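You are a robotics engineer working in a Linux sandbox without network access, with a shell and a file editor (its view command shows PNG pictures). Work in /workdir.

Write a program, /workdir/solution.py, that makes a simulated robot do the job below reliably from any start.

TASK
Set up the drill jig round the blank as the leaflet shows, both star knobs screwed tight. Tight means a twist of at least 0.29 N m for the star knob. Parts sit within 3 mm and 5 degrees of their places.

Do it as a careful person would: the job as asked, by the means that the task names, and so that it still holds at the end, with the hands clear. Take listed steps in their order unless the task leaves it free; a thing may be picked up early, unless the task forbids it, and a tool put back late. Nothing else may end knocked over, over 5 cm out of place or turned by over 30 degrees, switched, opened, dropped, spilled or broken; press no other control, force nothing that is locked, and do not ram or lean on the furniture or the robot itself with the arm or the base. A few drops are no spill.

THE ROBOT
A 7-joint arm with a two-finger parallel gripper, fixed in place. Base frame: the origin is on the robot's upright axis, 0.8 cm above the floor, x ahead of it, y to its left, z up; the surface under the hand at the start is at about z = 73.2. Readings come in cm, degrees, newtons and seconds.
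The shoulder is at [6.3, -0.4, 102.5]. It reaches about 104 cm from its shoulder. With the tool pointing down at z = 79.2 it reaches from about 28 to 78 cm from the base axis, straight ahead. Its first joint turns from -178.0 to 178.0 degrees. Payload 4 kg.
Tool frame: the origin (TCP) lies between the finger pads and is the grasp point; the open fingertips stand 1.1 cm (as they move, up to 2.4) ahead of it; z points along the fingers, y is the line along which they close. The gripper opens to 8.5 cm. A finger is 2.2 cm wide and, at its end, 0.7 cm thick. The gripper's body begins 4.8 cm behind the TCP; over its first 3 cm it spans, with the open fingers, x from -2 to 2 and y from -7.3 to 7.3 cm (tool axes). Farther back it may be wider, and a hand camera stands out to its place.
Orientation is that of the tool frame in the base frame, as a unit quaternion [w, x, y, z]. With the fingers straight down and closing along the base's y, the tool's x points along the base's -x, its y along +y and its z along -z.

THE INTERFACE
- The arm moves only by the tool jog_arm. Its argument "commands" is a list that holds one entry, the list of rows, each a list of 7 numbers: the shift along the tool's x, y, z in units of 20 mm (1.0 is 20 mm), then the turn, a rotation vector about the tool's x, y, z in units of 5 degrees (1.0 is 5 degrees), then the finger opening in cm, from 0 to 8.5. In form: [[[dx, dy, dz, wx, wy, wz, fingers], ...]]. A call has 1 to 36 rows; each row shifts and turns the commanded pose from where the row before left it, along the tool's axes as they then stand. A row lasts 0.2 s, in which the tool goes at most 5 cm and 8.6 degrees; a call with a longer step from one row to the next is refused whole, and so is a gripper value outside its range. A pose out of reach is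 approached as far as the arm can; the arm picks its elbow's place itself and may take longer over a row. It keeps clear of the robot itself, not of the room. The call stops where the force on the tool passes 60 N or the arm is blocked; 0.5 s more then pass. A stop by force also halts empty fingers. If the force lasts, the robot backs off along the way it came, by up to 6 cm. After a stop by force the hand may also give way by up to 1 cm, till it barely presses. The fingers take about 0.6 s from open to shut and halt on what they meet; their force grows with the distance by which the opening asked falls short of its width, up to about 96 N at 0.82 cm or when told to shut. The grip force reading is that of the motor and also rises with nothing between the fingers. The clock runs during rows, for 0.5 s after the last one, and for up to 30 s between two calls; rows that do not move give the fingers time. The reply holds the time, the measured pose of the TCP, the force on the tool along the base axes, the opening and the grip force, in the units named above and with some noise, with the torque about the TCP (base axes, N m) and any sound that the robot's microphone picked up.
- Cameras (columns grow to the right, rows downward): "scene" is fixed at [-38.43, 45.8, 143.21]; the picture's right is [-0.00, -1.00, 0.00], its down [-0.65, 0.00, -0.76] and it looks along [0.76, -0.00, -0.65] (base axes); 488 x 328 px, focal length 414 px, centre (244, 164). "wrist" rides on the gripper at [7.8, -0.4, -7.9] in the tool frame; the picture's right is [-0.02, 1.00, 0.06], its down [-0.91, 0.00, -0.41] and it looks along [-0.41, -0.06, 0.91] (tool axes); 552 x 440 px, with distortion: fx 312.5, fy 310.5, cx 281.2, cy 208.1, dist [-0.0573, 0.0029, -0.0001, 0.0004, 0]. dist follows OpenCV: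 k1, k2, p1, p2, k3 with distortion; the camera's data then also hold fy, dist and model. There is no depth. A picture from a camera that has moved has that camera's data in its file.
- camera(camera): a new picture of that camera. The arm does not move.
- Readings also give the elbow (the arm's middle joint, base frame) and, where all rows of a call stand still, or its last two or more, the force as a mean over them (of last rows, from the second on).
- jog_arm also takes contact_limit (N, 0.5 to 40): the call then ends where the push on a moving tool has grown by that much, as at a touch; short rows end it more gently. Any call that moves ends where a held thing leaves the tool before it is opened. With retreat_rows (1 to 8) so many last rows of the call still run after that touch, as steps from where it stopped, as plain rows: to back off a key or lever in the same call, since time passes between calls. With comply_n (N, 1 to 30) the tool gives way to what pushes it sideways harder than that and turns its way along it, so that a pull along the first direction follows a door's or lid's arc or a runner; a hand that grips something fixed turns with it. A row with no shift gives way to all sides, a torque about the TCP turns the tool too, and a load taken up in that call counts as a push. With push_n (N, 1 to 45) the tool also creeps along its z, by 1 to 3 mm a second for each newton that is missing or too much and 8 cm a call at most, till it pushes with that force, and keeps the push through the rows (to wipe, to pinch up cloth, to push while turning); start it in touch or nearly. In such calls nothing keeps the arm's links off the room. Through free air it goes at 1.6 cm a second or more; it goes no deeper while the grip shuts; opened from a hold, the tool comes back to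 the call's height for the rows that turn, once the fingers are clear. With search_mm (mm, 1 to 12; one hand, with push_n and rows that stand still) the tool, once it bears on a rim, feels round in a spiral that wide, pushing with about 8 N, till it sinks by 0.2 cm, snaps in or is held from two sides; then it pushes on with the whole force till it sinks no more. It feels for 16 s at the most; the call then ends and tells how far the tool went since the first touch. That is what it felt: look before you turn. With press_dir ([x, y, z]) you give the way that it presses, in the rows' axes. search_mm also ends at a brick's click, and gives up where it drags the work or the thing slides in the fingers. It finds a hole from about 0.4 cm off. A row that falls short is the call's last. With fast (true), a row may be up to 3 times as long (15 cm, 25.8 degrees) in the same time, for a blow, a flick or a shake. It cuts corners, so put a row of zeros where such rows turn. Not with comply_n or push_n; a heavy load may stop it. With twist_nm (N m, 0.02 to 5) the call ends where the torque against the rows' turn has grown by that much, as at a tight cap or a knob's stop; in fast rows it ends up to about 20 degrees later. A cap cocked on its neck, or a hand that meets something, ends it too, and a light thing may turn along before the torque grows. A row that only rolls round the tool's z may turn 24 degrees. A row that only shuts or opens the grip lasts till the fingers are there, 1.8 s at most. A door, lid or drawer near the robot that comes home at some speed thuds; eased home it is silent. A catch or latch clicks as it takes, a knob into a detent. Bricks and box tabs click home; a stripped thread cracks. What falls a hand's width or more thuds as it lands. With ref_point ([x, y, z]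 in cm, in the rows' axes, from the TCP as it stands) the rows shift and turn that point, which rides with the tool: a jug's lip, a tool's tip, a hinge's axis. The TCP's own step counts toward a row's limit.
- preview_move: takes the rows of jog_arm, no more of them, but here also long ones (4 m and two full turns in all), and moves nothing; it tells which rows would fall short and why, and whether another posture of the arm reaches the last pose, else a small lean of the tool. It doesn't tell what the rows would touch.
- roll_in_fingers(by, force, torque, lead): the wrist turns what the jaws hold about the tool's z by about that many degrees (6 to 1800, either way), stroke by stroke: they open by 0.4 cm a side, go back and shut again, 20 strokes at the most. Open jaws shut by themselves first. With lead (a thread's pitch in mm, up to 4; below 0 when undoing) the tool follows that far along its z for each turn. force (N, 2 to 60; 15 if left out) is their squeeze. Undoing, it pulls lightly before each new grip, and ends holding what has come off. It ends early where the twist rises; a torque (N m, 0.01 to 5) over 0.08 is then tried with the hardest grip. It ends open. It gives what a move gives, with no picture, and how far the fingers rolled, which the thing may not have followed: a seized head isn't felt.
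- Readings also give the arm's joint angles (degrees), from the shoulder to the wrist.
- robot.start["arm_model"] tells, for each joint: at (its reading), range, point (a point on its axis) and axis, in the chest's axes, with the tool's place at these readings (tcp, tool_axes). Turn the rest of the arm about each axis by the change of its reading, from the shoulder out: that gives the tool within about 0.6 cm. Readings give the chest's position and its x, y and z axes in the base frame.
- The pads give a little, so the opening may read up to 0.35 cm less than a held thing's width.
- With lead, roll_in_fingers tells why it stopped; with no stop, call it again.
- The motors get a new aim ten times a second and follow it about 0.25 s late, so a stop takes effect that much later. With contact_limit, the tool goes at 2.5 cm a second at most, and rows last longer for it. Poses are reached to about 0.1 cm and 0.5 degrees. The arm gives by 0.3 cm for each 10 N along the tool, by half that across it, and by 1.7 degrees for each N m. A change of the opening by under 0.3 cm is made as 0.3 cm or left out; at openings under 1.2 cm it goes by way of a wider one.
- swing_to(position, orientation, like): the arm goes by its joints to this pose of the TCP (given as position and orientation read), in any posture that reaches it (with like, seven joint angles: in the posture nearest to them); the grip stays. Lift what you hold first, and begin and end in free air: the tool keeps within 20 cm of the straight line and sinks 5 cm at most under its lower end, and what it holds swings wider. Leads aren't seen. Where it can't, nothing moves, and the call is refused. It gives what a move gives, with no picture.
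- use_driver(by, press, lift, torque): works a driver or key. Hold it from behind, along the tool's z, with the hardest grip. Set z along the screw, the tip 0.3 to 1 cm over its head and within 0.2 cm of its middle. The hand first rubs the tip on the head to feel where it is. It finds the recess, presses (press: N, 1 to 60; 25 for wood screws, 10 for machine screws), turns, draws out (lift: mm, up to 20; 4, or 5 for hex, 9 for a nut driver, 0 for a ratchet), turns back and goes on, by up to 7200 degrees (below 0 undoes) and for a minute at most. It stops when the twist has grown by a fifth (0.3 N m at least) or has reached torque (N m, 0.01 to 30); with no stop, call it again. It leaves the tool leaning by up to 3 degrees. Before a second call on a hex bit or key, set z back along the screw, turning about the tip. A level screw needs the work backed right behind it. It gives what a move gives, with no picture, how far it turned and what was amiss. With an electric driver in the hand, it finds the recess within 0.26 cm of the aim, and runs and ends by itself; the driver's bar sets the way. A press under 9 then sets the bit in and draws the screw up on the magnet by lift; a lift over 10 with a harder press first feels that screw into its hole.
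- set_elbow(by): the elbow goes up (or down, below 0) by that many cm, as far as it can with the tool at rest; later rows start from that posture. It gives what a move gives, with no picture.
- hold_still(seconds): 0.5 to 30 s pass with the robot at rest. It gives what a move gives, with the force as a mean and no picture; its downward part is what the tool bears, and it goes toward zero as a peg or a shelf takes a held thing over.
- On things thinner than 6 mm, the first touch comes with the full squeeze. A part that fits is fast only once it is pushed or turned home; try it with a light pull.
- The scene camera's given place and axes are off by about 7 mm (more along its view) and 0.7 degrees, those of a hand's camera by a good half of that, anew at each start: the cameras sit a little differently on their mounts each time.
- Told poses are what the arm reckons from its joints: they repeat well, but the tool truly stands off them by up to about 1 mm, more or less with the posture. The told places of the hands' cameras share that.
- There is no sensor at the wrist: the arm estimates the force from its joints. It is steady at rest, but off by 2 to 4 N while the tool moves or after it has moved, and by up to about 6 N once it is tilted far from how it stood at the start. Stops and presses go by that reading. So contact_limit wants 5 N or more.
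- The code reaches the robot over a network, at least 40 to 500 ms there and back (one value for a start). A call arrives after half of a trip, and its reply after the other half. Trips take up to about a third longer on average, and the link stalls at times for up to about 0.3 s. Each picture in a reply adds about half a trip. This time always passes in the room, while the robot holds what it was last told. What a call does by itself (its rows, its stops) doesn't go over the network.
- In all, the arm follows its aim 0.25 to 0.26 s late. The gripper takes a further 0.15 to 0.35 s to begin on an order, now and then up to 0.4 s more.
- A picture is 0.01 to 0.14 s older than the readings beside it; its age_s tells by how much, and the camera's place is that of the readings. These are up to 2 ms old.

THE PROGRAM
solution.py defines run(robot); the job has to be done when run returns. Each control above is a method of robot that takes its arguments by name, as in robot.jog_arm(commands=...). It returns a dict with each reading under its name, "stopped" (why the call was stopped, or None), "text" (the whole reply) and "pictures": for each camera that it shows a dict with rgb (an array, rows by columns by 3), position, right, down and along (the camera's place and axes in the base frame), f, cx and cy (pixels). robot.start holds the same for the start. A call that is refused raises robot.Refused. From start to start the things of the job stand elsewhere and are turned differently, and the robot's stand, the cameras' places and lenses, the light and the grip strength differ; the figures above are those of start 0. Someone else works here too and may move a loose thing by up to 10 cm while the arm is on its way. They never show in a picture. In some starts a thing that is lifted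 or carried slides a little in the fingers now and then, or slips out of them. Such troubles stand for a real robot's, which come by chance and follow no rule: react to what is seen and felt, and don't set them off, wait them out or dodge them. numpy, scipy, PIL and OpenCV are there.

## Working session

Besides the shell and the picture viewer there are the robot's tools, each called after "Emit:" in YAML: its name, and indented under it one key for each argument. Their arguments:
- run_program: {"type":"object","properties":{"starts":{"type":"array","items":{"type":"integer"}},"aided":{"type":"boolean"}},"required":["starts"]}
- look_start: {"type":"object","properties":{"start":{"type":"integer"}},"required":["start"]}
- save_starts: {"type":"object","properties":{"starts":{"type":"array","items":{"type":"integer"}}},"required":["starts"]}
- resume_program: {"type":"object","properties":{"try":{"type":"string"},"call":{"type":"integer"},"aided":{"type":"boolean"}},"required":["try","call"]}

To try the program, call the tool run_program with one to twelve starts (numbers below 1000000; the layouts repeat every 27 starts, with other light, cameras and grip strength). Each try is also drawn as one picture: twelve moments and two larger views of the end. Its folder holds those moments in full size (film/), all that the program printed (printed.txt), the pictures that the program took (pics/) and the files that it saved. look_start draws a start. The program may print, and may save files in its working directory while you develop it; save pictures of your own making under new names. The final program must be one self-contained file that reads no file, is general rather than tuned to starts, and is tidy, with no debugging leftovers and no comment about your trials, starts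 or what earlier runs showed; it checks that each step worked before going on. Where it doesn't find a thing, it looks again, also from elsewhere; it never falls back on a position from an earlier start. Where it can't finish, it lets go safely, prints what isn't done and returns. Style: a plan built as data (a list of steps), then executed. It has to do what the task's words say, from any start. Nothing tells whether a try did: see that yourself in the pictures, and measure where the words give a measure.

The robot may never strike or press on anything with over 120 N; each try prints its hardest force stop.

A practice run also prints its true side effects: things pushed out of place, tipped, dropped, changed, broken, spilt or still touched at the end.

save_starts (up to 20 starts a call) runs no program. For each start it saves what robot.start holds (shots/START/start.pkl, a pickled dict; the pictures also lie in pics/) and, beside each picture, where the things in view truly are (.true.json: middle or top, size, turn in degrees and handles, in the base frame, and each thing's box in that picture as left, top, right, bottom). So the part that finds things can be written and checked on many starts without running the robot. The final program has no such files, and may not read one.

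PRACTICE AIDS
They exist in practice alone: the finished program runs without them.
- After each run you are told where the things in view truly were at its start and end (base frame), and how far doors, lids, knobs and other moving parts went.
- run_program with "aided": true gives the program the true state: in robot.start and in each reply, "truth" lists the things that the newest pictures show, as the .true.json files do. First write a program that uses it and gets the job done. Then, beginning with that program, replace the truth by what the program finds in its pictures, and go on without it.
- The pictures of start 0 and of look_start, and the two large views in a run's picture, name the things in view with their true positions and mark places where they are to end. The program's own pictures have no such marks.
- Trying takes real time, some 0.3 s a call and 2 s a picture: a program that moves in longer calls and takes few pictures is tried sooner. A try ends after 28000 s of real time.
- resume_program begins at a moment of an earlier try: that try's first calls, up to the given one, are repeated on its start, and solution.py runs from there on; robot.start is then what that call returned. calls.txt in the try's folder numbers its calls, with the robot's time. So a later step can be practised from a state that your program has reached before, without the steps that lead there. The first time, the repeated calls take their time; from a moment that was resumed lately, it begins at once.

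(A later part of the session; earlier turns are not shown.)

```bash
cd /workdir && wc -l src/*.py && cat src/a_head.py
```

```text
  336 src/a_head.py
  509 src/b_vision.py
  179 src/c_arm.py
  212 src/d_bench.py
  347 src/e_job.py
 1583 total
"""Set up the drill jig round the blank as the leaflet shows, both star knobs screwed tight.

The hand camera is calibrated on the jig base, the table is surveyed, and each step of PLAN is
then fetched, aligned by sight, put in by feel and checked. Units: cm, degrees, N.
"""
from contextlib import suppress
from copy import copy
from dataclasses import dataclass, replace
from functools import cache, cached_property
from itertools import combinations, product

import cv2
import numpy as np
from scipy import ndimage
from scipy.optimize import least_squares
from scipy.spatial.transform import Rotation


@dataclass(frozen=True, eq=False)
class Kind:
    """A part's shape at scale 1; z counts up from its foot."""
    name: str
    tints: tuple        # the ranges of its face's colour, see tint()
    face: float         # height of its broad top face
    drums: tuple = ()   # upright cylinders: x, radius, foot, top
    block: tuple = ()   # length, width, height
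    holes: tuple = ()   # in the face: x, y, radius
    lobes: float = 0    # depth of the six notches round the last drum
    width: float = 0    # between the pads
    low: float = 0      # how far down the fingertips reach
    rest: float = 0     # the height of the stand that it may be kept on


BLUE = ((-2, -.2), (-2, -.1), (-2, 2))
RED = ((.6, 3), (-.4, 3), (-2, 2))
ORANGE = ((.35, .8), (.3, 3), (-.2, 2))
GOLD = ((0, .45), (.4, 4), (-.6, 2))
STEEL = ((-.15, .15), (-.15, .15), (-.4, 2))
DARK = ((-.15, .15), (-.2, .15), (-3, .1))
BLACK = ((-.15, .15), (-.2, .15), (-3, -.65))

BASE = Kind("jig base", BLUE, 1.8, ((-9, .5, 1.8, 7.3), (9, .5, 1.8, 7.3)), (22.4, 9, 1.8),
            ((-5.6, 0, .565), (5.6, 0, .565), (0, -1.7, .565), (0, 1.7, .565)))
BUTTON = Kind("rest button", BLACK, 2.3, ((0, .46, 0, 1.1), (0, .885, 1.1, 2.3)),
              width=1.78, low=1.4)
PIN = Kind("locating pin", STEEL, 2.3, ((0, .48, 0, 1.1), (0, .885, 1.1, 2.3), (0, .38, 2.3, 3.25)),
           width=1.78, low=1.4)
BLANK = Kind("blank", STEEL, 1.2, block=(13.6, 5.4, 1.2), holes=((-5.6, 0, .425), (5.6, 0, .425)),
             width=5.4, low=.25)
SPACER = Kind("spacer", STEEL, 3, ((0, 1.1, 0, 3),), holes=((0, 0, .55),), width=2.2, low=1.4)
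PLATE = Kind("bush plate", ORANGE, 1, block=(21.2, 4, 1),
             holes=((-9, 0, .545), (-4.2, 0, .785), (-1.4, 0, .935),
                    (1.4, 0, .935), (4.2, 0, .785), (9, 0, .545)), width=4, low=.2, rest=1.15)
GOLD_BUSH = Kind("gold bush", GOLD, 2.3, ((0, .73, 0, 1.2), (0, 1.05, 1.2, 2.3)),
                 holes=((0, 0, .28),), width=2.08, low=1.5)
BLACK_BUSH = Kind("black bush", BLACK, 2.3, ((0, .88, 0, 1.2), (0, 1.2, 1.2, 2.3)),
                  holes=((0, 0, .45),), width=2.38, low=1.5)
WASHER = Kind("washer", DARK, .5, ((0, 1.4, 0, .5),), holes=((0, 0, .53),), width=2.8, low=-.2, rest=1.5)
KNOB = Kind("star knob", RED, 2.9, ((0, 1, 0, 1.75), (0, 2.03, 1.75, 2.9)), lobes=.33,
            width=3.96, low=1.55)


@dataclass(frozen=True, eq=False)
class Step:
    """One part put in its place, in the frame of the base at scale 1."""
    panel: int          # the leaflet's picture
    kind: Kind
    seat: tuple         # where the part's foot ends
    entry: float        # how far above the seat it first meets its hole, pin or stud
    press_fit: bool = False
    screw: bool = False


PLAN = [
    Step(2, BUTTON, (0, 1.7, .7), 1.1),
    Step(2, BUTTON, (0, -1.7, .7), 1.1),
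    Step(3, PIN, (-5.6, 0, .7), 1.1, press_fit=True),
    Step(3, PIN, (5.6, 0, .7), 1.1, press_fit=True),
    Step(4, BLANK, (0, 0, 3), 1),
    Step(5, SPACER, (-9, 0, 1.8), 5.5),
    Step(5, SPACER, (9, 0, 1.8), 5.5),
    Step(6, PLATE, (0, 0, 4.8), 2.5),
    Step(7, GOLD_BUSH, (-4.2, 0, 4.6), 1.2),
    Step(7, GOLD_BUSH, (4.2, 0, 4.6), 1.2),
    Step(7, BLACK_BUSH, (-1.4, 0, 4.6), 1.2),
    Step(7, BLACK_BUSH, (1.4, 0, 4.6), 1.2),
    Step(8, WASHER, (-9, 0, 5.8), 1.5),
    Step(8, WASHER, (9, 0, 5.8), 1.5),
    Step(9, KNOB, (-9, 0, 6.3), 1, screw=True),
    Step(9, KNOB, (9, 0, 6.3), 1, screw=True),
]

TABLE_GUESS = 74.0      # only aims the first pictures
WIDE = 8.5              # the gripper's full opening
BEVEL = .04             # by which a round face looks smaller than its drum
TIGHT = .45             # N m; the task asks for 0.29
PITCH = 1.5             # of the studs' thread, mm
UP = np.array([0., 0., 1.])


class Trouble(Exception):
    """A step did not go as it should."""


# ---------------------------------------------------------------- geometry

def wrap(angle, period=360):
    return (angle + period / 2) % period - period / 2


def turn(vector):
    return Rotation.from_rotvec(vector, degrees=True).as_matrix()


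def rot_z(angle):
    c, s = np.cos(np.radians(angle)), np.sin(np.radians(angle))
    return np.array([[c, -s, 0], [s, c, 0], [0, 0, 1]])


def arccos(cosine):
    return np.degrees(np.arccos(np.clip(cosine, -1, 1)))


def heading(vector):
    return np.degrees(np.arctan2(vector[1], vector[0]))


def norm(vectors):
    return np.linalg.norm(vectors, axis=-1)


def tip_reach(opening):
    """How far the fingertips stand ahead of the TCP."""
    return 1.1 + 5.5 * (np.sqrt(1 - ((opening / 2 - .5) / 5.715) ** 2) - .754)


def ring(centre, radius, lobes=0.):
    """Points of a level circle, each followed by its tangent."""
    a = np.linspace(0, 2 * np.pi, int(12 + 24 * radius), endpoint=False)
    out = np.stack([np.cos(a), np.sin(a), 0 * a], 1)
    r = radius - lobes * (1 - np.cos(6 * a[:, None])) / 2
    along = r * np.cross(UP, out) - 3 * lobes * np.sin(6 * a[:, None]) * out
    return np.hstack([centre + r * out, along / norm(along)[:, None]])


def segment(a, b, gap=.3):
    """Points of a straight edge, each followed by its tangent."""
    a, b = np.array(a, float), np.array(b, float)
    count = max(2, int(norm(b - a) / gap))
    share = (np.arange(count)[:, None] + 1) / (count + 1)
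    return np.hstack([a + (b - a) * share, np.tile((b - a) / norm(b - a), (count, 1))])


def slab(start, way, low, high):
    """Where lines enter and leave the space between two planes."""
    way = np.where(np.abs(way) < 1e-9, 1e-9, way)
    a, b = (low - start) / way, (high - start) / way
    return np.minimum(a, b), np.maximum(a, b)


@dataclass
class Pose:
    """A place and attitude of the tool."""
    at: np.ndarray
    axes: np.ndarray

    def world(self, points):
        return self.at + points @ self.axes.T

    def local(self, points):
        return (points - self.at) @ self.axes

    def raised(self, height):
        return Pose(self.at + height * UP, self.axes)

    def backed(self, distance):
        return Pose(self.at - distance * self.axes[:, 2], self.axes)

    def take(self, body):
        """A body of the room in the tool's frame."""
        return replace(body, at=self.local(body.at), axes=self.axes.T @ body.axes)

    def carry(self, body):
        """A body of the tool's frame in the room."""
        return replace(body, at=self.world(body.at), axes=self.axes @ body.axes)


@dataclass(eq=False)
class Body:
    """A part at some place."""
    kind: Kind
    at: np.ndarray
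    axes: np.ndarray
    scale: float
    match: float = 0.       # the share of its outline that the pictures confirm
    endwise: bool = False   # whether the fingers take it by its two ends

    @property
    def yaw(self):
        return heading(self.axes[:, 0])

    @property
    def tip(self):
        """Its angle from upright."""
        return round(arccos(self.axes[2, 2]), 1)

    @property
    def size(self):
        """How far it reaches from its middle."""
        return norm(self.skin() - self.middle).max()

    @property
    def top(self):
        return self.world(self.kind.face * UP)

    @property
    def middle(self):
        return self.world(self.kind.face / 2 * UP)

    @property
    def width(self):
        return (self.kind.drums[-1][-1] if self.endwise else self.kind.width) * self.scale

    @property
    def opening(self):
        """The opening of the fingers that go round it."""
        return self.width + 1.3

    def world(self, points):
        return self.at + self.scale * np.asarray(points, float) @ self.axes.T

    def local(self, points):
        return (points - self.at) @ self.axes / self.scale

    def posed(self, middle, axes):
        return replace(self, at=middle - self.scale * self.kind.face / 2 * axes[:, 2], axes=axes)

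    def moved(self, change, frame):
        """The body shifted, turned about the middle of its face and scaled, in a frame's axes."""
        axes, scale = turn(frame @ change[3:6]) @ self.axes, self.scale + change[6]
        at = self.top + frame @ change[:3] - scale * self.kind.face * axes[:, 2]
        return replace(self, at=at, axes=axes, scale=scale)

    def face_edges(self):
        kind = self.kind
        edges = [ring((x, y, kind.face), r) for x, y, r in kind.holes]
        edges += [ring((x, 0, top), r - BEVEL, kind.lobes) for x, r, _, top in kind.drums if top == kind.face]
        if kind.block:
            corners = np.array([[-.5, -.5, 1], [.5, -.5, 1], [.5, .5, 1], [-.5, .5, 1]]) * kind.block
            edges += [segment(corners[i - 1], corners[i], .5) for i in range(4)]
        return np.vstack(edges)

    def skin(self):
        """Points on its edges and broad faces, in the room."""
        kind = self.kind
        points = [ring((x, 0, z), r)[::2, :3] for x, r, foot, top in kind.drums for z in (foot, top)]
        if kind.block:
            length, width, height = kind.block
            points.append(list(product(np.linspace(-length / 2, length / 2, int(1.3 * length)),
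                                       np.linspace(-width / 2, width / 2, int(1.3 * width)), (0, height))))
        return self.world(np.vstack(points))

    def outline(self, eye):
        """The edges that show from an eye point, in the body's own frame."""
        edges = [self.face_edges()]
        if not self.kind.block:
            edges += [ring((0, 0, 0), r) for _, _, r in self.kind.holes]
        for x, r, foot, top in () if self.kind.block else self.kind.drums:
            lobes = self.kind.lobes if top == self.kind.face else 0
            edges.append(ring((x, 0, top if top > self.kind.face else foot), r, lobes))
            sight = self.local(eye) - [x, 0, 0]
            if norm(sight[:2]) > 3 * r and not lobes:
                for side in (-1, 1):
                    out = r * rot_z(heading(sight) + side * np.degrees(np.arccos(r / norm(sight[:2]))))[:, 0]
                    edges.append(segment(out + [x, 0, foot], out + [x, 0, top], .2))
        edges = np.vstack(edges)
        rays = self.local(eye) - edges[:, :3]
        spread = np.diff(np.cumsum(norm(np.cross(rays, edges[:, 3:])) / norm(rays)).round(), prepend=0) > 0
        return edges[spread & ~self.hides(self.world(edges[:, :3]), eye, -.02)]

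    def hides(self, points, eye, margin):
        """Which points the body, grown by a margin, hides from an eye point."""
        start = self.local(points)
        way = self.local(eye) - start
        hidden = np.zeros(len(start), bool)
        if self.kind.block:
            size = np.array(self.kind.block)
            near, far = slab(start, way, size * [-.5, -.5, 0] - margin, size * [.5, .5, 1] + margin)
            hidden |= np.maximum(near.max(1), 0) < np.minimum(far.min(1), 1)
        for x, r, foot, top in self.kind.drums:
            r += margin - (self.kind.lobes if margin < 0 and top == self.kind.face else 0)
            flat, speed = start[:, :2] - [x, 0], (way[:, :2] ** 2).sum(1) + 1e-9
            closest = -(flat * way[:, :2]).sum(1) / speed
            half = np.sqrt(np.maximum(closest ** 2 - ((flat ** 2).sum(1) - r * r) / speed, 0))
            near, far = slab(start[:, 2], way[:, 2], foot - margin, top + margin)
            hidden |= np.maximum(near, closest - half).clip(0) < np.minimum(far, closest + half).clip(None, 1)
        return hidden

    def distance(self, points):
        """How far points lie outside the body."""
        p = self.local(points)
        gaps = [np.maximum(norm(p[..., :2] - [x, 0]) - r, np.maximum(p[..., 2] - top, foot - p[..., 2]))
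                for x, r, foot, top in self.kind.drums]
        if self.kind.block:
            half = np.array(self.kind.block) / 2
            gaps.append((np.abs(p - half * UP) - half).max(-1))
        return self.scale * np.min(gaps, 0)

    def cuts(self, other):
        """Whether another body lies partly inside this one, other than in a hole."""
        points = other.skin()
        inside = self.distance(points) < -.35
        for x, y, r in self.kind.holes:
            inside &= norm(self.local(points)[:, :2] - [x, y]) > r + .2
        return inside.sum() > 3


@dataclass
class Leaflet:
    """The leaflet's wedge: x points behind its lower edge, y along it from the middle."""
    at: np.ndarray
    axes: np.ndarray
    half: float

    def grid(self, ups, sides):
        """Points on its face, which leans back."""
        return self.at + np.array([[[.51 * up, side, .86 * up] for side in sides] for up in ups]) @ self.axes.T

    @cached_property
    def points(self):
        """Points all over its face and its two side walls."""
        face = self.grid(np.arange(0, 34, 1.3), np.linspace(-self.half, self.half, 34))
        walls = [edge - drop * UP for edge in face[:, [0, -1]] for drop in np.arange(1.3, edge[0, 2] - self.at[2], 1.3)]
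        return np.vstack([*face, *walls])
```

```bash
cd /workdir && cat src/c_arm.py
```

```text
# ---------------------------------------------------------------- the arm

WRIST = ((3.9, -7.5), (4.8, -13))   # its radius behind a z of the tool
BUMPS = (((8.3, 0, -9), 3), ((6, 3, -13.5), 2.4), ((6, -3, -13.5), 2.4), ((-3.6, 0, -9.3), 2.8))  # balls round the cameras and a plug


def hand_axes(azimuth, tilt=0., lean=0.):
    """Fingers down, the camera toward the azimuth; tilt swings the fingers that way, lean across it."""
    return Rotation.from_euler("ZYX", [azimuth, -tilt, lean + 180], degrees=True).as_matrix()


def hand_angles(axes):
    azimuth, pitch, roll = Rotation.from_matrix(axes).as_euler("ZYX", degrees=True)
    return np.array([azimuth, -pitch, wrap(roll - 180)])


def hand_boxes(opening):
    """The gripper as boxes in the tool's frame: half their size in x and y, and their front in z."""
    pad, tip = opening / 2, tip_reach(opening)
    return ((1.1, pad + .75, tip), (1.1, pad + 1.4, tip - .8), (1.1, pad + 2.2, tip - 2.2),
            (2, pad + 3.2, tip - 3.6), (2, pad / 2 + 5.2, -3.6), (2, pad / 4.5 + 6.4, -5))


@cache
def hand_skin(opening):
    """Points on the hand, in the tool's frame."""
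    points = [[i * x, j * y, z] for x, y, z in hand_boxes(opening) for i in (-1, 0, 1) for j in (-1, 1)]
    points += product((-2, 2), np.arange(-4.5, 5, 1.8), (-4.8, -7))
    rings = [ring((z - back) * UP, radius) for radius, z in WRIST for back in (0, 2.5, 5)]
    rings += [ring(centre + size * np.sin(a) * UP, size * np.cos(a)) for centre, size in BUMPS for a in (.2, .8, 1.3)]
    return np.vstack([points, np.vstack(rings)[::7, :3]])


def hand_gaps(pose, points, opening, width=None):
    """How far points are from the hand, with its fingers anywhere between an opening and a width."""
    p = pose.local(points)
    x, y, z = np.abs(p[:, 0]), np.abs(p[:, 1]), p[:, 2]
    between = np.minimum((width or opening) / 2 - y, z + 5)
    gaps = [np.max([x - half, y - far, z - front, -8.8 - z, between], 0) for half, far, front in hand_boxes(opening)]
    gaps += [np.maximum(np.hypot(x, y) - radius, z - front) for radius, front in WRIST]
    return np.min(gaps + [norm(p - centre) - size for centre, size in BUMPS], 0)


class Arm:
    """Moves the tool and keeps what it holds, in the tool's frame."""

    def __init__(self, robot):
        self.robot, self.held, self.fingers = robot, None, WIDE
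        self.note(robot.start)
        self.mount = Mount(robot.start, robot.start["pictures"]["wrist"])
        model = robot.start["arm_model"]
        joints = np.array(model["point"])
        self.shoulder = np.array([*joints[0, :2], joints[1, 2]]) + robot.start["chest position"]
        self.upper, self.fore, self.hand = norm(np.diff([*joints[1::2], model["tcp"]], axis=0))

    def note(self, reading):
        self.pose, self.opening, self.joints = tool_pose(reading), reading["opening"], reading["joint angles"]
        if self.held and (self.opening < self.held.width - .7 or "left the tool" in reading["text"]):
            name, self.held = self.held.kind.name, None
            raise Trouble(f"the {name} left the fingers")
        return reading

    def bearing(self, point):
        return heading(point - self.shoulder)

    def overreach(self, pose):
        return norm(pose.backed(self.hand).at - self.shoulder) - (self.upper + self.fore - .8)

    def twist(self, pose):
        """How far the camera is turned from pointing away from the robot."""
        return wrap(heading(pose.axes[:, 0]) - self.bearing(pose.at))

    def cramp(self, pose):
        """By how many degrees a joint would go too far, or the wrist be too straight, with the elbow up."""
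        wrist = pose.backed(self.hand).at - self.shoulder
        upper, fore, span = self.upper, self.fore, norm(wrist)
        shoulder = arccos(wrist[2] / span) - arccos((upper ** 2 + span ** 2 - fore ** 2) / (2 * upper * span))
        elbow = arccos((span ** 2 - upper ** 2 - fore ** 2) / (2 * upper * fore))
        under, _, forearm = (rot_z(heading(wrist)) @ turn([0, shoulder + elbow, 0])).T @ pose.axes
        return max(6 - shoulder, elbow - 139, arccos(forearm[2]) - 111, arccos(under[2]) - 84, abs(heading(forearm)) - 150)

    def reaches(self, pose, rise=0.):
        near = max(self.overreach(pose), self.overreach(pose.raised(rise))) <= 0
        return near and abs(self.twist(pose)) < 125 and self.cramp(pose) < -5

    def within_reach(self, pose):
        """The pose, tilted less and drawn toward the robot as far as need be."""
        while self.cramp(pose) > 0 and pose.axes[2, 2] > -.99:
            pose = Pose(pose.at, turn(2 * np.cross(UP, pose.axes[:, 2])) @ pose.axes)
        while self.overreach(pose) > 0:
            pose = Pose(pose.at - .2 * rot_z(self.bearing(pose.at))[:, 0], pose.axes)
        return pose

    def plumb(self, point, ahead):
        """The pose with a point so far ahead of the TCP, the hand turned as now and as upright as the reach allows."""
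        level, upright = rot_z(self.bearing(point))[:, 1], hand_axes(heading(self.pose.axes[:, 0]))
        poses = [Pose(point, turn(-tilt * level) @ upright).backed(ahead) for tilt in np.arange(0, 20, .5)]
        return next((pose for pose in poses if self.overreach(pose) < .2), poses[-1])

    def path(self, goals, stride):
        """Poses a row apart that lead through the goals, turning the way that the last joint allows."""
        def numbers(pose):
            azimuth = self.bearing(pose.at) + middle + wrap(self.twist(pose) - middle)
            return np.array([*pose.at, azimuth, *hand_angles(pose.axes)[1:]])

        middle, poses = np.clip(wrap(self.twist(self.pose) - self.joints[6]), -40, 40), [self.pose]
        for goal in goals:
            a, b = numbers(poses[-1]), numbers(goal)
            count = int(max(norm((b - a)[:3]) / stride, np.abs(b - a)[3:].sum() / 8.2)) + 1
            poses += [Pose(x[:3], hand_axes(*x[3:])) for x in np.linspace(a, b, count + 1)[1:]]
        return poses

    def jog(self, rows, **options):
        rows = [[*map(float, row), float(self.fingers)] for row in rows]
        return self.note(self.robot.jog_arm(commands=[rows], **options))

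    def follow(self, goals, stride, **options):
        """Go through poses; tell why the tool was stopped, if it was."""
        poses = self.path(goals, stride)
        rows = [[*a.local(b.at) / 2, *Rotation.from_matrix(a.axes.T @ b.axes).as_rotvec(degrees=True) / 5]
                for a, b in zip(poses, poses[1:])]
        stops = (self.jog(rows[first:first + 36], **options)["stopped"] for first in range(0, len(rows), 36))
        return next(filter(None, stops), None)

    def move(self, *goals, stride=4.):
        """Go through poses in free air. After a push the arm's aim lies deeper than the tool, which takes a second go."""
        for rest in (goals, goals[-1:]):
            stopped = self.follow(rest, stride)
            if stopped:
                raise Trouble(f"the arm {stopped}")
            if not .4 < norm(self.pose.at - goals[-1].at) < 4.5:
                break
        if norm(self.pose.at - goals[-1].at) > .7:
            raise Trouble("the arm fell short of its goal")

    def touches(self, goal, force, stride=.14):
        """Go to a pose; tell whether a push of that force ended the move."""
        stride = max(stride, norm(goal.at - self.pose.at) / 35)
        return bool(self.follow([goal], stride, contact_limit=force))

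    def lower(self, height, force, stride=.14):
        """Go straight down to a height, or till the push has grown to a force."""
        self.touches(self.pose.raised(height - self.pose.at[2]), force, stride)

    def bear_down(self, height, force):
        """Press on something at about a height. The arm gives upward and outward, so it aims the other way."""
        give = force / 11 * (UP + .07 * rot_z(self.bearing(self.pose.at))[:, 0])
        self.touches(Pose(np.array([*self.pose.at[:2], height]) - give, self.pose.axes), force)

    def rise(self, distance, stride=1.5):
        self.move(self.within_reach(self.pose.raised(distance)), stride=stride)

    def push(self, force, rows, **options):
        """Press straight down during rows."""
        return self.jog(rows, push_n=force, press_dir=(-UP @ self.pose.axes).tolist(), **options)

    def right_elbow(self):
        """Bring the elbow back up if it has wandered sideways."""
        if abs(self.joints[2]) > 30:
            with suppress(self.robot.Refused):
                self.note(self.robot.set_elbow(by=30))

    def grip(self, opening):
        self.fingers = min(opening, WIDE)
        self.jog(np.zeros((1, 6)))

    def release(self):
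        self.held = None
        self.grip(self.opening + 1.1)

    def look(self):
        return View(self.robot.camera(camera="wrist")["pictures"]["wrist"], self.mount, self.opening)

    def viewpoint(self, target, distance, azimuth, tilt):
        """The pose whose camera has a point in the middle of its picture."""
        axes = hand_axes(azimuth, tilt)
        return Pose(target - axes @ (distance * self.mount.axes[:, 2] + self.mount.at), axes)
```

```bash
cd /workdir && cat src/e_job.py
```

```text
# ---------------------------------------------------------------- the work

def top_grips(part, level):
    """Poses of the tool, with their cost, that take a part from its upper side."""
    kind = part.kind
    for azimuth, tilt, lean, slide in product(range(0, 360, 180 if kind.block else 6), range(-16 * bool(part.tip), 53, 4),
                                              (0, -4, 4) if kind.block else (0,), (0, 3) if kind.block else (0,)):
        axes = part.axes @ hand_axes(azimuth, tilt, lean)
        spot = part.world(kind.low * UP - slide * rot_z(azimuth)[:, 0])
        pose = Pose(spot - axes @ [-min(tilt, 15) / 30, 0, tip_reach(part.width)], axes)
        short = max(0, level + .12 - pose.world(hand_skin(part.width))[:, 2].min())
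        yield abs(tilt) + 4 * abs(lean) + 3 * slide, pose.raised(short)


def side_grips(part, level):
    """Poses of the tool, with their cost, that take a toppled round part by its head or by its two ends."""
    if part.endwise:
        spot = part.at + part.width / 2 * part.axes[:, 2]
        ways = [hand_axes(heading(part.axes[:, 2]) + side, tilt) for side, tilt in product((-90, 90), range(-48, 61, 4))]
    else:
        _, _, foot, top = max(part.kind.drums, key=lambda drum: drum[1])
        spot = part.world(max((foot + top) / 2, top - 1) * UP)
        ways = [part.axes @ hand_axes(heading(part.axes[2]) + azimuth, tilt)
                for azimuth, tilt in product(range(0, 360, 10), range(24, 337, 4))]
    for axes in ways:
        if axes[2, 2] < -.3 and abs(axes[2, 1]) < .55:
            for depth, side in product((.9, .7, .55, .45, .35, .26), (0, .5, -.5, 1, -1)):
                pose = Pose(spot - axes @ [side * (1.1 - depth), 0, tip_reach(part.width) - depth], axes)
                if min(pose.world(hand_skin(gap))[:, 2].min() for gap in (part.width, part.opening)) > level + .12:
                    yield arccos(-axes[2, 2]) / 3 + 30 * abs(axes[2, 1]) - 15 * depth, pose


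class Fitter:
    """Carries out the steps of the plan."""

    def __init__(self, robot):
        self.arm = Arm(robot)
        self.bench = Bench(self.arm)

    def best_pose(self, options, part, rise, least, extra=lambda pose: 0):
        """The cheapest of (cost, pose) options round a part, counting the room for the hand; or None."""
        arm, rated, best = self.arm, [], (np.inf, None)
        points = self.bench.obstacles(part.at, skip=part)
        points = points[points[:, 2] > part.skin()[:, 2].min() + (-.3 if part.tip else max(part.kind.low, 0) + .3)]
        clutter = self.bench.clutter
        clutter = clutter[(norm(clutter - part.at) < 16) & (clutter[:, 2] > self.bench.level + 1)]
        for cost, pose in options:
            gap = hand_gaps(pose, points, part.opening, part.width).min(initial=9) if arm.reaches(pose, rise) else -9
            if gap > least:
                crowding = 25 * max(0, .9 - gap) ** 2 + 1.2 * np.sqrt(np.sum(hand_gaps(pose, clutter, part.opening) < .3))
                rated.append((cost + crowding + abs(arm.twist(pose)) / 30, pose))
        for cost, pose in sorted(rated, key=lambda option: option[0]):
            if cost < best[0]:
                best = min(best, (cost + extra(pose), pose), key=lambda option: option[0])
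        return best[1]

    def placing(self, held, target, rise, extra=lambda pose: 0):
        """The best pose of the tool that holds a part at a target, turned round the upright as its shape allows."""
        options = []
        for spin in range(0, 360, 180 if held.kind.block else 12):
            axes = rot_z(spin) @ target.axes @ held.axes.T
            options.append((0, Pose(target.middle - axes @ held.middle, axes)))
        return self.best_pose(options, target, rise, .1, extra)

    def fits_in(self, held, step):
        """Whether a part held this way can go straight to its seat."""
        most = 6 if step.screw else 34 if held.kind.block else 18
        return 180 - held.tip < most and self.placing(held, self.bench.seat(step), step.entry + 1) is not None

    @staticmethod
    def resting(held):
        """The attitude in which a held part can be put on the table: upright, else lying, else on its head; or None."""
        sideways = turn([0, 90, 0]) @ rot_z(-heading(held.axes[2]))
        for axes in [np.eye(3)] if held.kind.block else [np.eye(3), sideways, np.diag([1., -1, -1])]:
            up = axes[2] @ held.axes.T
            fall = .7 if held.kind is WASHER or axes is sideways else -.05
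            if min(held.skin() @ up) < min(hand_skin(held.width) @ up) + fall and up[2] < -.35:
                return axes
        return None

    def pick(self, part, step):
        """Take a loose part, by the grip that needs the fewest changes on the way to its seat."""
        def detour(pose):
            held = pose.take(part)
            if self.fits_in(held, step):
                return 0
            axes = self.resting(held)
            if axes is None:
                return np.inf
            return 80 - 60 * axes[2, 2] + .7 * max(0, arccos(-axes[2] @ held.axes[2]) - 45)

        arm, bench = self.arm, self.bench
        grips = top_grips if part.tip < 40 or part.kind.block else side_grips
        for endwise, least in ((False, -.1 if part.tip else -.3), (True, -.3), (False, -.8)):
            part.endwise = endwise and grips is side_grips and 50 < part.tip < 130
            pose = self.best_pose(grips(part, bench.level), part, 3, least, detour)
            if pose:
                break
        else:
            raise Trouble(f"the {part.kind.name} cannot be reached")
        arm.fingers = WIDE if part.kind.block else part.opening + 1
        bench.travel(arm.within_reach(pose.raised(4.5)))
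        seen = bench.refind(part, arm.look())
        bench.loose.remove(part)
        if not seen:
            raise Trouble(f"the {part.kind.name} is not where it was")
        change = rot_z(wrap(seen.yaw - part.yaw, 180) if part.kind.block else 0)
        pose = Pose(seen.at + change @ (pose.at - part.at), change @ pose.axes)
        arm.fingers = seen.opening
        arm.move(pose.raised(2.4), stride=1.5)
        if arm.touches(pose, 12, stride=.4) and arm.pose.at[2] > pose.at[2] + .3:
            raise Trouble(f"the fingers met something on their way to the {part.kind.name}")
        self.close_on(seen)

    def close_on(self, part):
        """Shut the fingers, which centre the part and square it to the pads."""
        arm = self.arm
        arm.grip(0)
        if not -.45 < arm.opening - part.width < .3:
            raise Trouble(f"the fingers missed the {part.kind.name}")
        held = arm.pose.take(part)
        _, breadth, axis = held.axes.T
        across = breadth if part.kind.block else axis if part.endwise else [0, 1, 0] - axis[1] * axis
        square = np.degrees(np.cross(across * np.sign(across[1]) / norm(across), [0, 1, 0]))
        arm.held = held.posed(held.middle * [1, 0, 1], turn(square) @ held.axes)

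    def set_down(self):
        """Put the held part on a free spot: upright if the grip allows, else lying square to the robot."""
        def blocked(points):
            return np.any(relief(points) > np.maximum(points[:, 2] - .3, bench.level))

        def awkwardness(pose):
            if blocked(pose.world(np.vstack([hand_skin(held.opening), held.skin()]))):
                return np.inf
            if target.tip != 90:
                return 0
            regrip = Pose(target.middle, hand_axes(heading(-pose.carry(held).axes[:, 2]), 52)).backed(2.4)
            askew = abs(abs(arm.twist(regrip)) - 70)
            easy = askew < 30 and arm.reaches(regrip, 3) and not blocked(regrip.world(hand_skin(held.opening)))
            return askew if easy else np.inf

        arm, bench, held = self.arm, self.bench, self.arm.held
        axes, relief = self.resting(held), bench.relief(.5)
        for spot in bench.free_spots(held.size):
            target = held.posed(spot, np.eye(3) if axes is None else axes)
            if held.kind.block:
                target = held.posed(spot, rot_z(arm.bearing(spot)))
            target.at[2] += bench.level - target.skin()[:, 2].min()
            pose = self.placing(held, target, 3, awkwardness)
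            if pose:
                break
        else:
            raise Trouble(f"there is no free spot for the {held.kind.name}")
        bench.carry(pose.raised(1))
        arm.lower(pose.at[2] - .3, 6, stride=.1)
        arm.release()
        arm.rise(4, stride=1)
        part = bench.inspect(pose.carry(held)) if target.tip else pose.carry(held)
        if part.match > .45:
            bench.loose.append(part)

    def see_held(self, view):
        """Find how the part sits in the fingers. Only a large part shows how far it has slid down."""
        held = view.tool.carry(self.arm.held)
        block, lobes = held.kind.block, held.kind.lobes
        slack = [.5, .06, .4, .3, 4, .7] if block else [.4, .05, 0, 0, 0, 4 * bool(lobes)]
        tries = [fit(replace(held, at=held.at + view.tool.axes @ [x, 0, z]), [view], slack,
                     (12, 7, 4, 2) if block else (8, 5, 3, 2), frame=view.tool.axes)
                 for x in (0, -.45, .45) for z in ((0, .4, .8) if block else (0,))]
        best = max(tries, key=lambda body: body.match - norm(body.at - held.at) / 10)
        if best.match > .35:
            self.arm.held = view.tool.take(best)

    def aligned(self, target):
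        """The nearest pose of the tool with the held part upright in a target's place."""
        held = self.arm.pose.carry(self.arm.held)
        lean = np.degrees(np.cross(held.axes[:, 2], UP))
        change = turn(lean * (norm(lean) > (0 if held.kind.block else 2)))
        if held.kind.block:
            change = rot_z(wrap(target.yaw - held.yaw, 180)) @ change
        return Pose(target.at + change @ (self.arm.pose.at - held.at), change @ self.arm.pose.axes)

    def insert(self, step):
        """Bring the held part over its seat, feel it in and push it home."""
        arm, bench = self.arm, self.bench
        entry = step.entry * bench.base.scale
        pose = self.placing(arm.held, bench.seat(step), entry + 1)
        if not pose:
            raise Trouble(f"the {step.kind.name} cannot be put in as it is held")
        bench.carry(pose.raised(entry + 1))
        for attempt in range(5):
            view = arm.look()
            self.see_held(view)
            bench.track_jig(view)
            goal = self.aligned(bench.seat(step))
            rim = goal.at[2] + entry
            arm.move(goal.raised(entry + .8), stride=1)
            arm.lower(rim - min(entry, 1.2), 8)
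            if arm.pose.at[2] > rim + .25 and not step.kind.block and not attempt:
                arm.held.at += (arm.pose.at[2] - rim) * UP
            elif step.screw:
                if self.start_thread():
                    return
            else:
                if step.press_fit:
                    arm.bear_down(rim - .5, 14)
                if arm.pose.at[2] > rim - .28:
                    arm.push(10, np.zeros((4, 6)), search_mm=3 + attempt)
                if arm.pose.at[2] < rim - (.05 if attempt > 1 else .2):
                    arm.bear_down(goal.at[2], 14 + 4 * attempt)
                if arm.pose.at[2] < (rim - .3 if step.press_fit else goal.at[2] + .55):
                    return
            arm.rise(rim + 1 - arm.pose.at[2], stride=.6)
        raise Trouble(f"the {step.kind.name} does not go in")

    def start_thread(self):
        """Turn the held knob onto its stud; tell whether it then resists a light pull."""
        arm = self.arm
        rows = np.tile([0, 0, 0, 0, 0, min(2, (arm.joints[6] + 165) / 40)], (8, 1))
        arm.push(8, rows, ref_point=arm.held.middle.tolist())
        arm.rise(.1)
        return arm.touches(arm.pose.raised(.9), 5, stride=.06)

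    def tighten(self, step):
        """Screw the knob on its stud down till it is tight."""
        arm, seat = self.arm, self.bench.seat(step)
        star, ahead = seat.top, tip_reach(seat.width) - 1.15 * seat.scale
        for _ in range(6):
            arm.touches(arm.plumb(star, ahead), 12, stride=.5)
            reading = arm.note(arm.robot.roll_in_fingers(by=1080, force=20, torque=TIGHT, lead=PITCH))
            arm.fingers, star[:2] = arm.opening, arm.pose.world(ahead * UP)[:2]
            if "rose to the torque" in reading["text"]:
                return
        raise Trouble("the star knob does not get tight")

    def press(self, step):
        """Press a part home with the fingertips flat on its face; tell how high it then stands over its seat."""
        arm, seat = self.arm, self.bench.seat(step)
        opening = 1.45 * seat.scale if step.kind in (PIN, SPACER, WASHER) else 0
        pose = arm.plumb(seat.top, tip_reach(opening))
        arm.move(pose.raised(step.entry + .5), stride=1)
        arm.grip(opening)
        for force in (25, 40):
            arm.bear_down(pose.at[2], force)
            height = arm.pose.at[2] - pose.at[2]
            arm.move(pose.raised(max(height, 0) + .5), stride=1)
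        arm.grip(seat.opening)
        return height

    def proud(self, step):
        """Rise, and tell how high a part stands over its seat."""
        self.arm.rise(max(step.entry, 2) + 2)
        view = self.arm.look()
        self.bench.track_jig(view)
        seat = self.bench.seat(step)
        tries = [fit(replace(seat, at=seat.at + height * UP, axes=rot_z(seat.yaw + spin)), [view],
                     [.04, .04, .4, 0, 0, 10 if seat.kind.lobes else .3], (6, 4, 2), self.bench.jig())
                 for height in np.arange(0, min(step.entry, 2) + .1, .3)
                 for spin in range(0, 60 if seat.kind.lobes else 1, 15)]
        best = max(tries, key=lambda body: body.match)
        if best.match < .45 or norm((best.at - seat.at)[:2]) > .3:
            raise Trouble(f"the {step.kind.name} is not in its seat")
        return best.at[2] - seat.at[2]

    def on_seat(self, part, step):
        """Whether a loose part happens to stand in a step's seat, or right over it."""
        seat = self.bench.seat(step)
        askew = max(part.tip, abs(wrap(part.yaw - seat.yaw, 180))) > 3 if part.kind.block else 18 < part.tip < 162
        return part.kind is step.kind and not askew and norm((part.middle - seat.at)[:2]) < .35

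    def hover(self, step):
        """Bring the open fingers over a seat."""
        seat = self.bench.seat(step)
        pose = self.best_pose(top_grips(seat, self.bench.level), seat, 1, -.3)
        if not pose:
            raise Trouble(f"the seat of the {step.kind.name} cannot be reached")
        self.arm.fingers = seat.opening
        self.bench.travel(pose.raised(1))

    def fetch(self, step):
        """Get a part for a step into a grip that suits its seat, or else hover over the one that is there."""
        arm, bench = self.arm, self.bench
        for _ in range(6):
            parts = [body for body in bench.loose if body.kind is step.kind
                     and not any(self.on_seat(body, other) for other in PLAN if other is not step)]
            if not parts:
                raise Trouble(f"no {step.kind.name} is in sight")
            part = min(parts, key=lambda body: (not self.on_seat(body, step), not body.tip, bench.base.distance(body.at)))
            if self.on_seat(part, step):
                bench.loose.remove(part)
                self.hover(step)
                return
            self.pick(part, step)
            if self.fits_in(arm.held, step):
                return
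            self.set_down()
        raise Trouble(f"no grip suits the {step.kind.name}")

    def attempt(self, step):
        """Put a part in, and check its height by sight or, where that leaves a doubt, by touch."""
        self.fetch(step)
        if self.arm.held:
            self.insert(step)
            self.arm.release()
        for again in range(3):
            if step.screw:
                self.tighten(step)
            height = self.press(step) if step.press_fit or (again and not step.screw) else self.proud(step)
            if -.3 < height < .2:
                return
        raise Trouble(f"the {step.kind.name} is {height:+.1f} cm off its height")

    def let_go(self):
        """Put down whatever is held and lift the open hand clear."""
        arm = self.arm
        for _ in range(2):
            with suppress(Trouble, arm.robot.Refused):
                if arm.held:
                    self.set_down()
        with suppress(Trouble, arm.robot.Refused):
            if arm.fingers == 0:
                arm.release()
            arm.rise(max(0, self.bench.level + 18 - arm.pose.at[2]), stride=2)

    def carry_out(self, step):
        """Do a step; after a trouble, look the table over and try again."""
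        for again in range(6):
            try:
                if again or not self.bench.table:
                    self.bench.survey()
                self.attempt(step)
                self.bench.done.append(step)
                return True
            except (Trouble, self.arm.robot.Refused) as trouble:
                print(f"Picture {step.panel} of the leaflet: {trouble}.")
                self.let_go()
        return False


def run(robot):
    fitter = Fitter(robot)
    for step in PLAN:
        if not fitter.carry_out(step):
            print("Stopped. Not fitted:", ", ".join(left.kind.name for left in PLAN[PLAN.index(step):]))
            return
    fitter.let_go()
    print("The jig is set up and both knobs are tight.")
```

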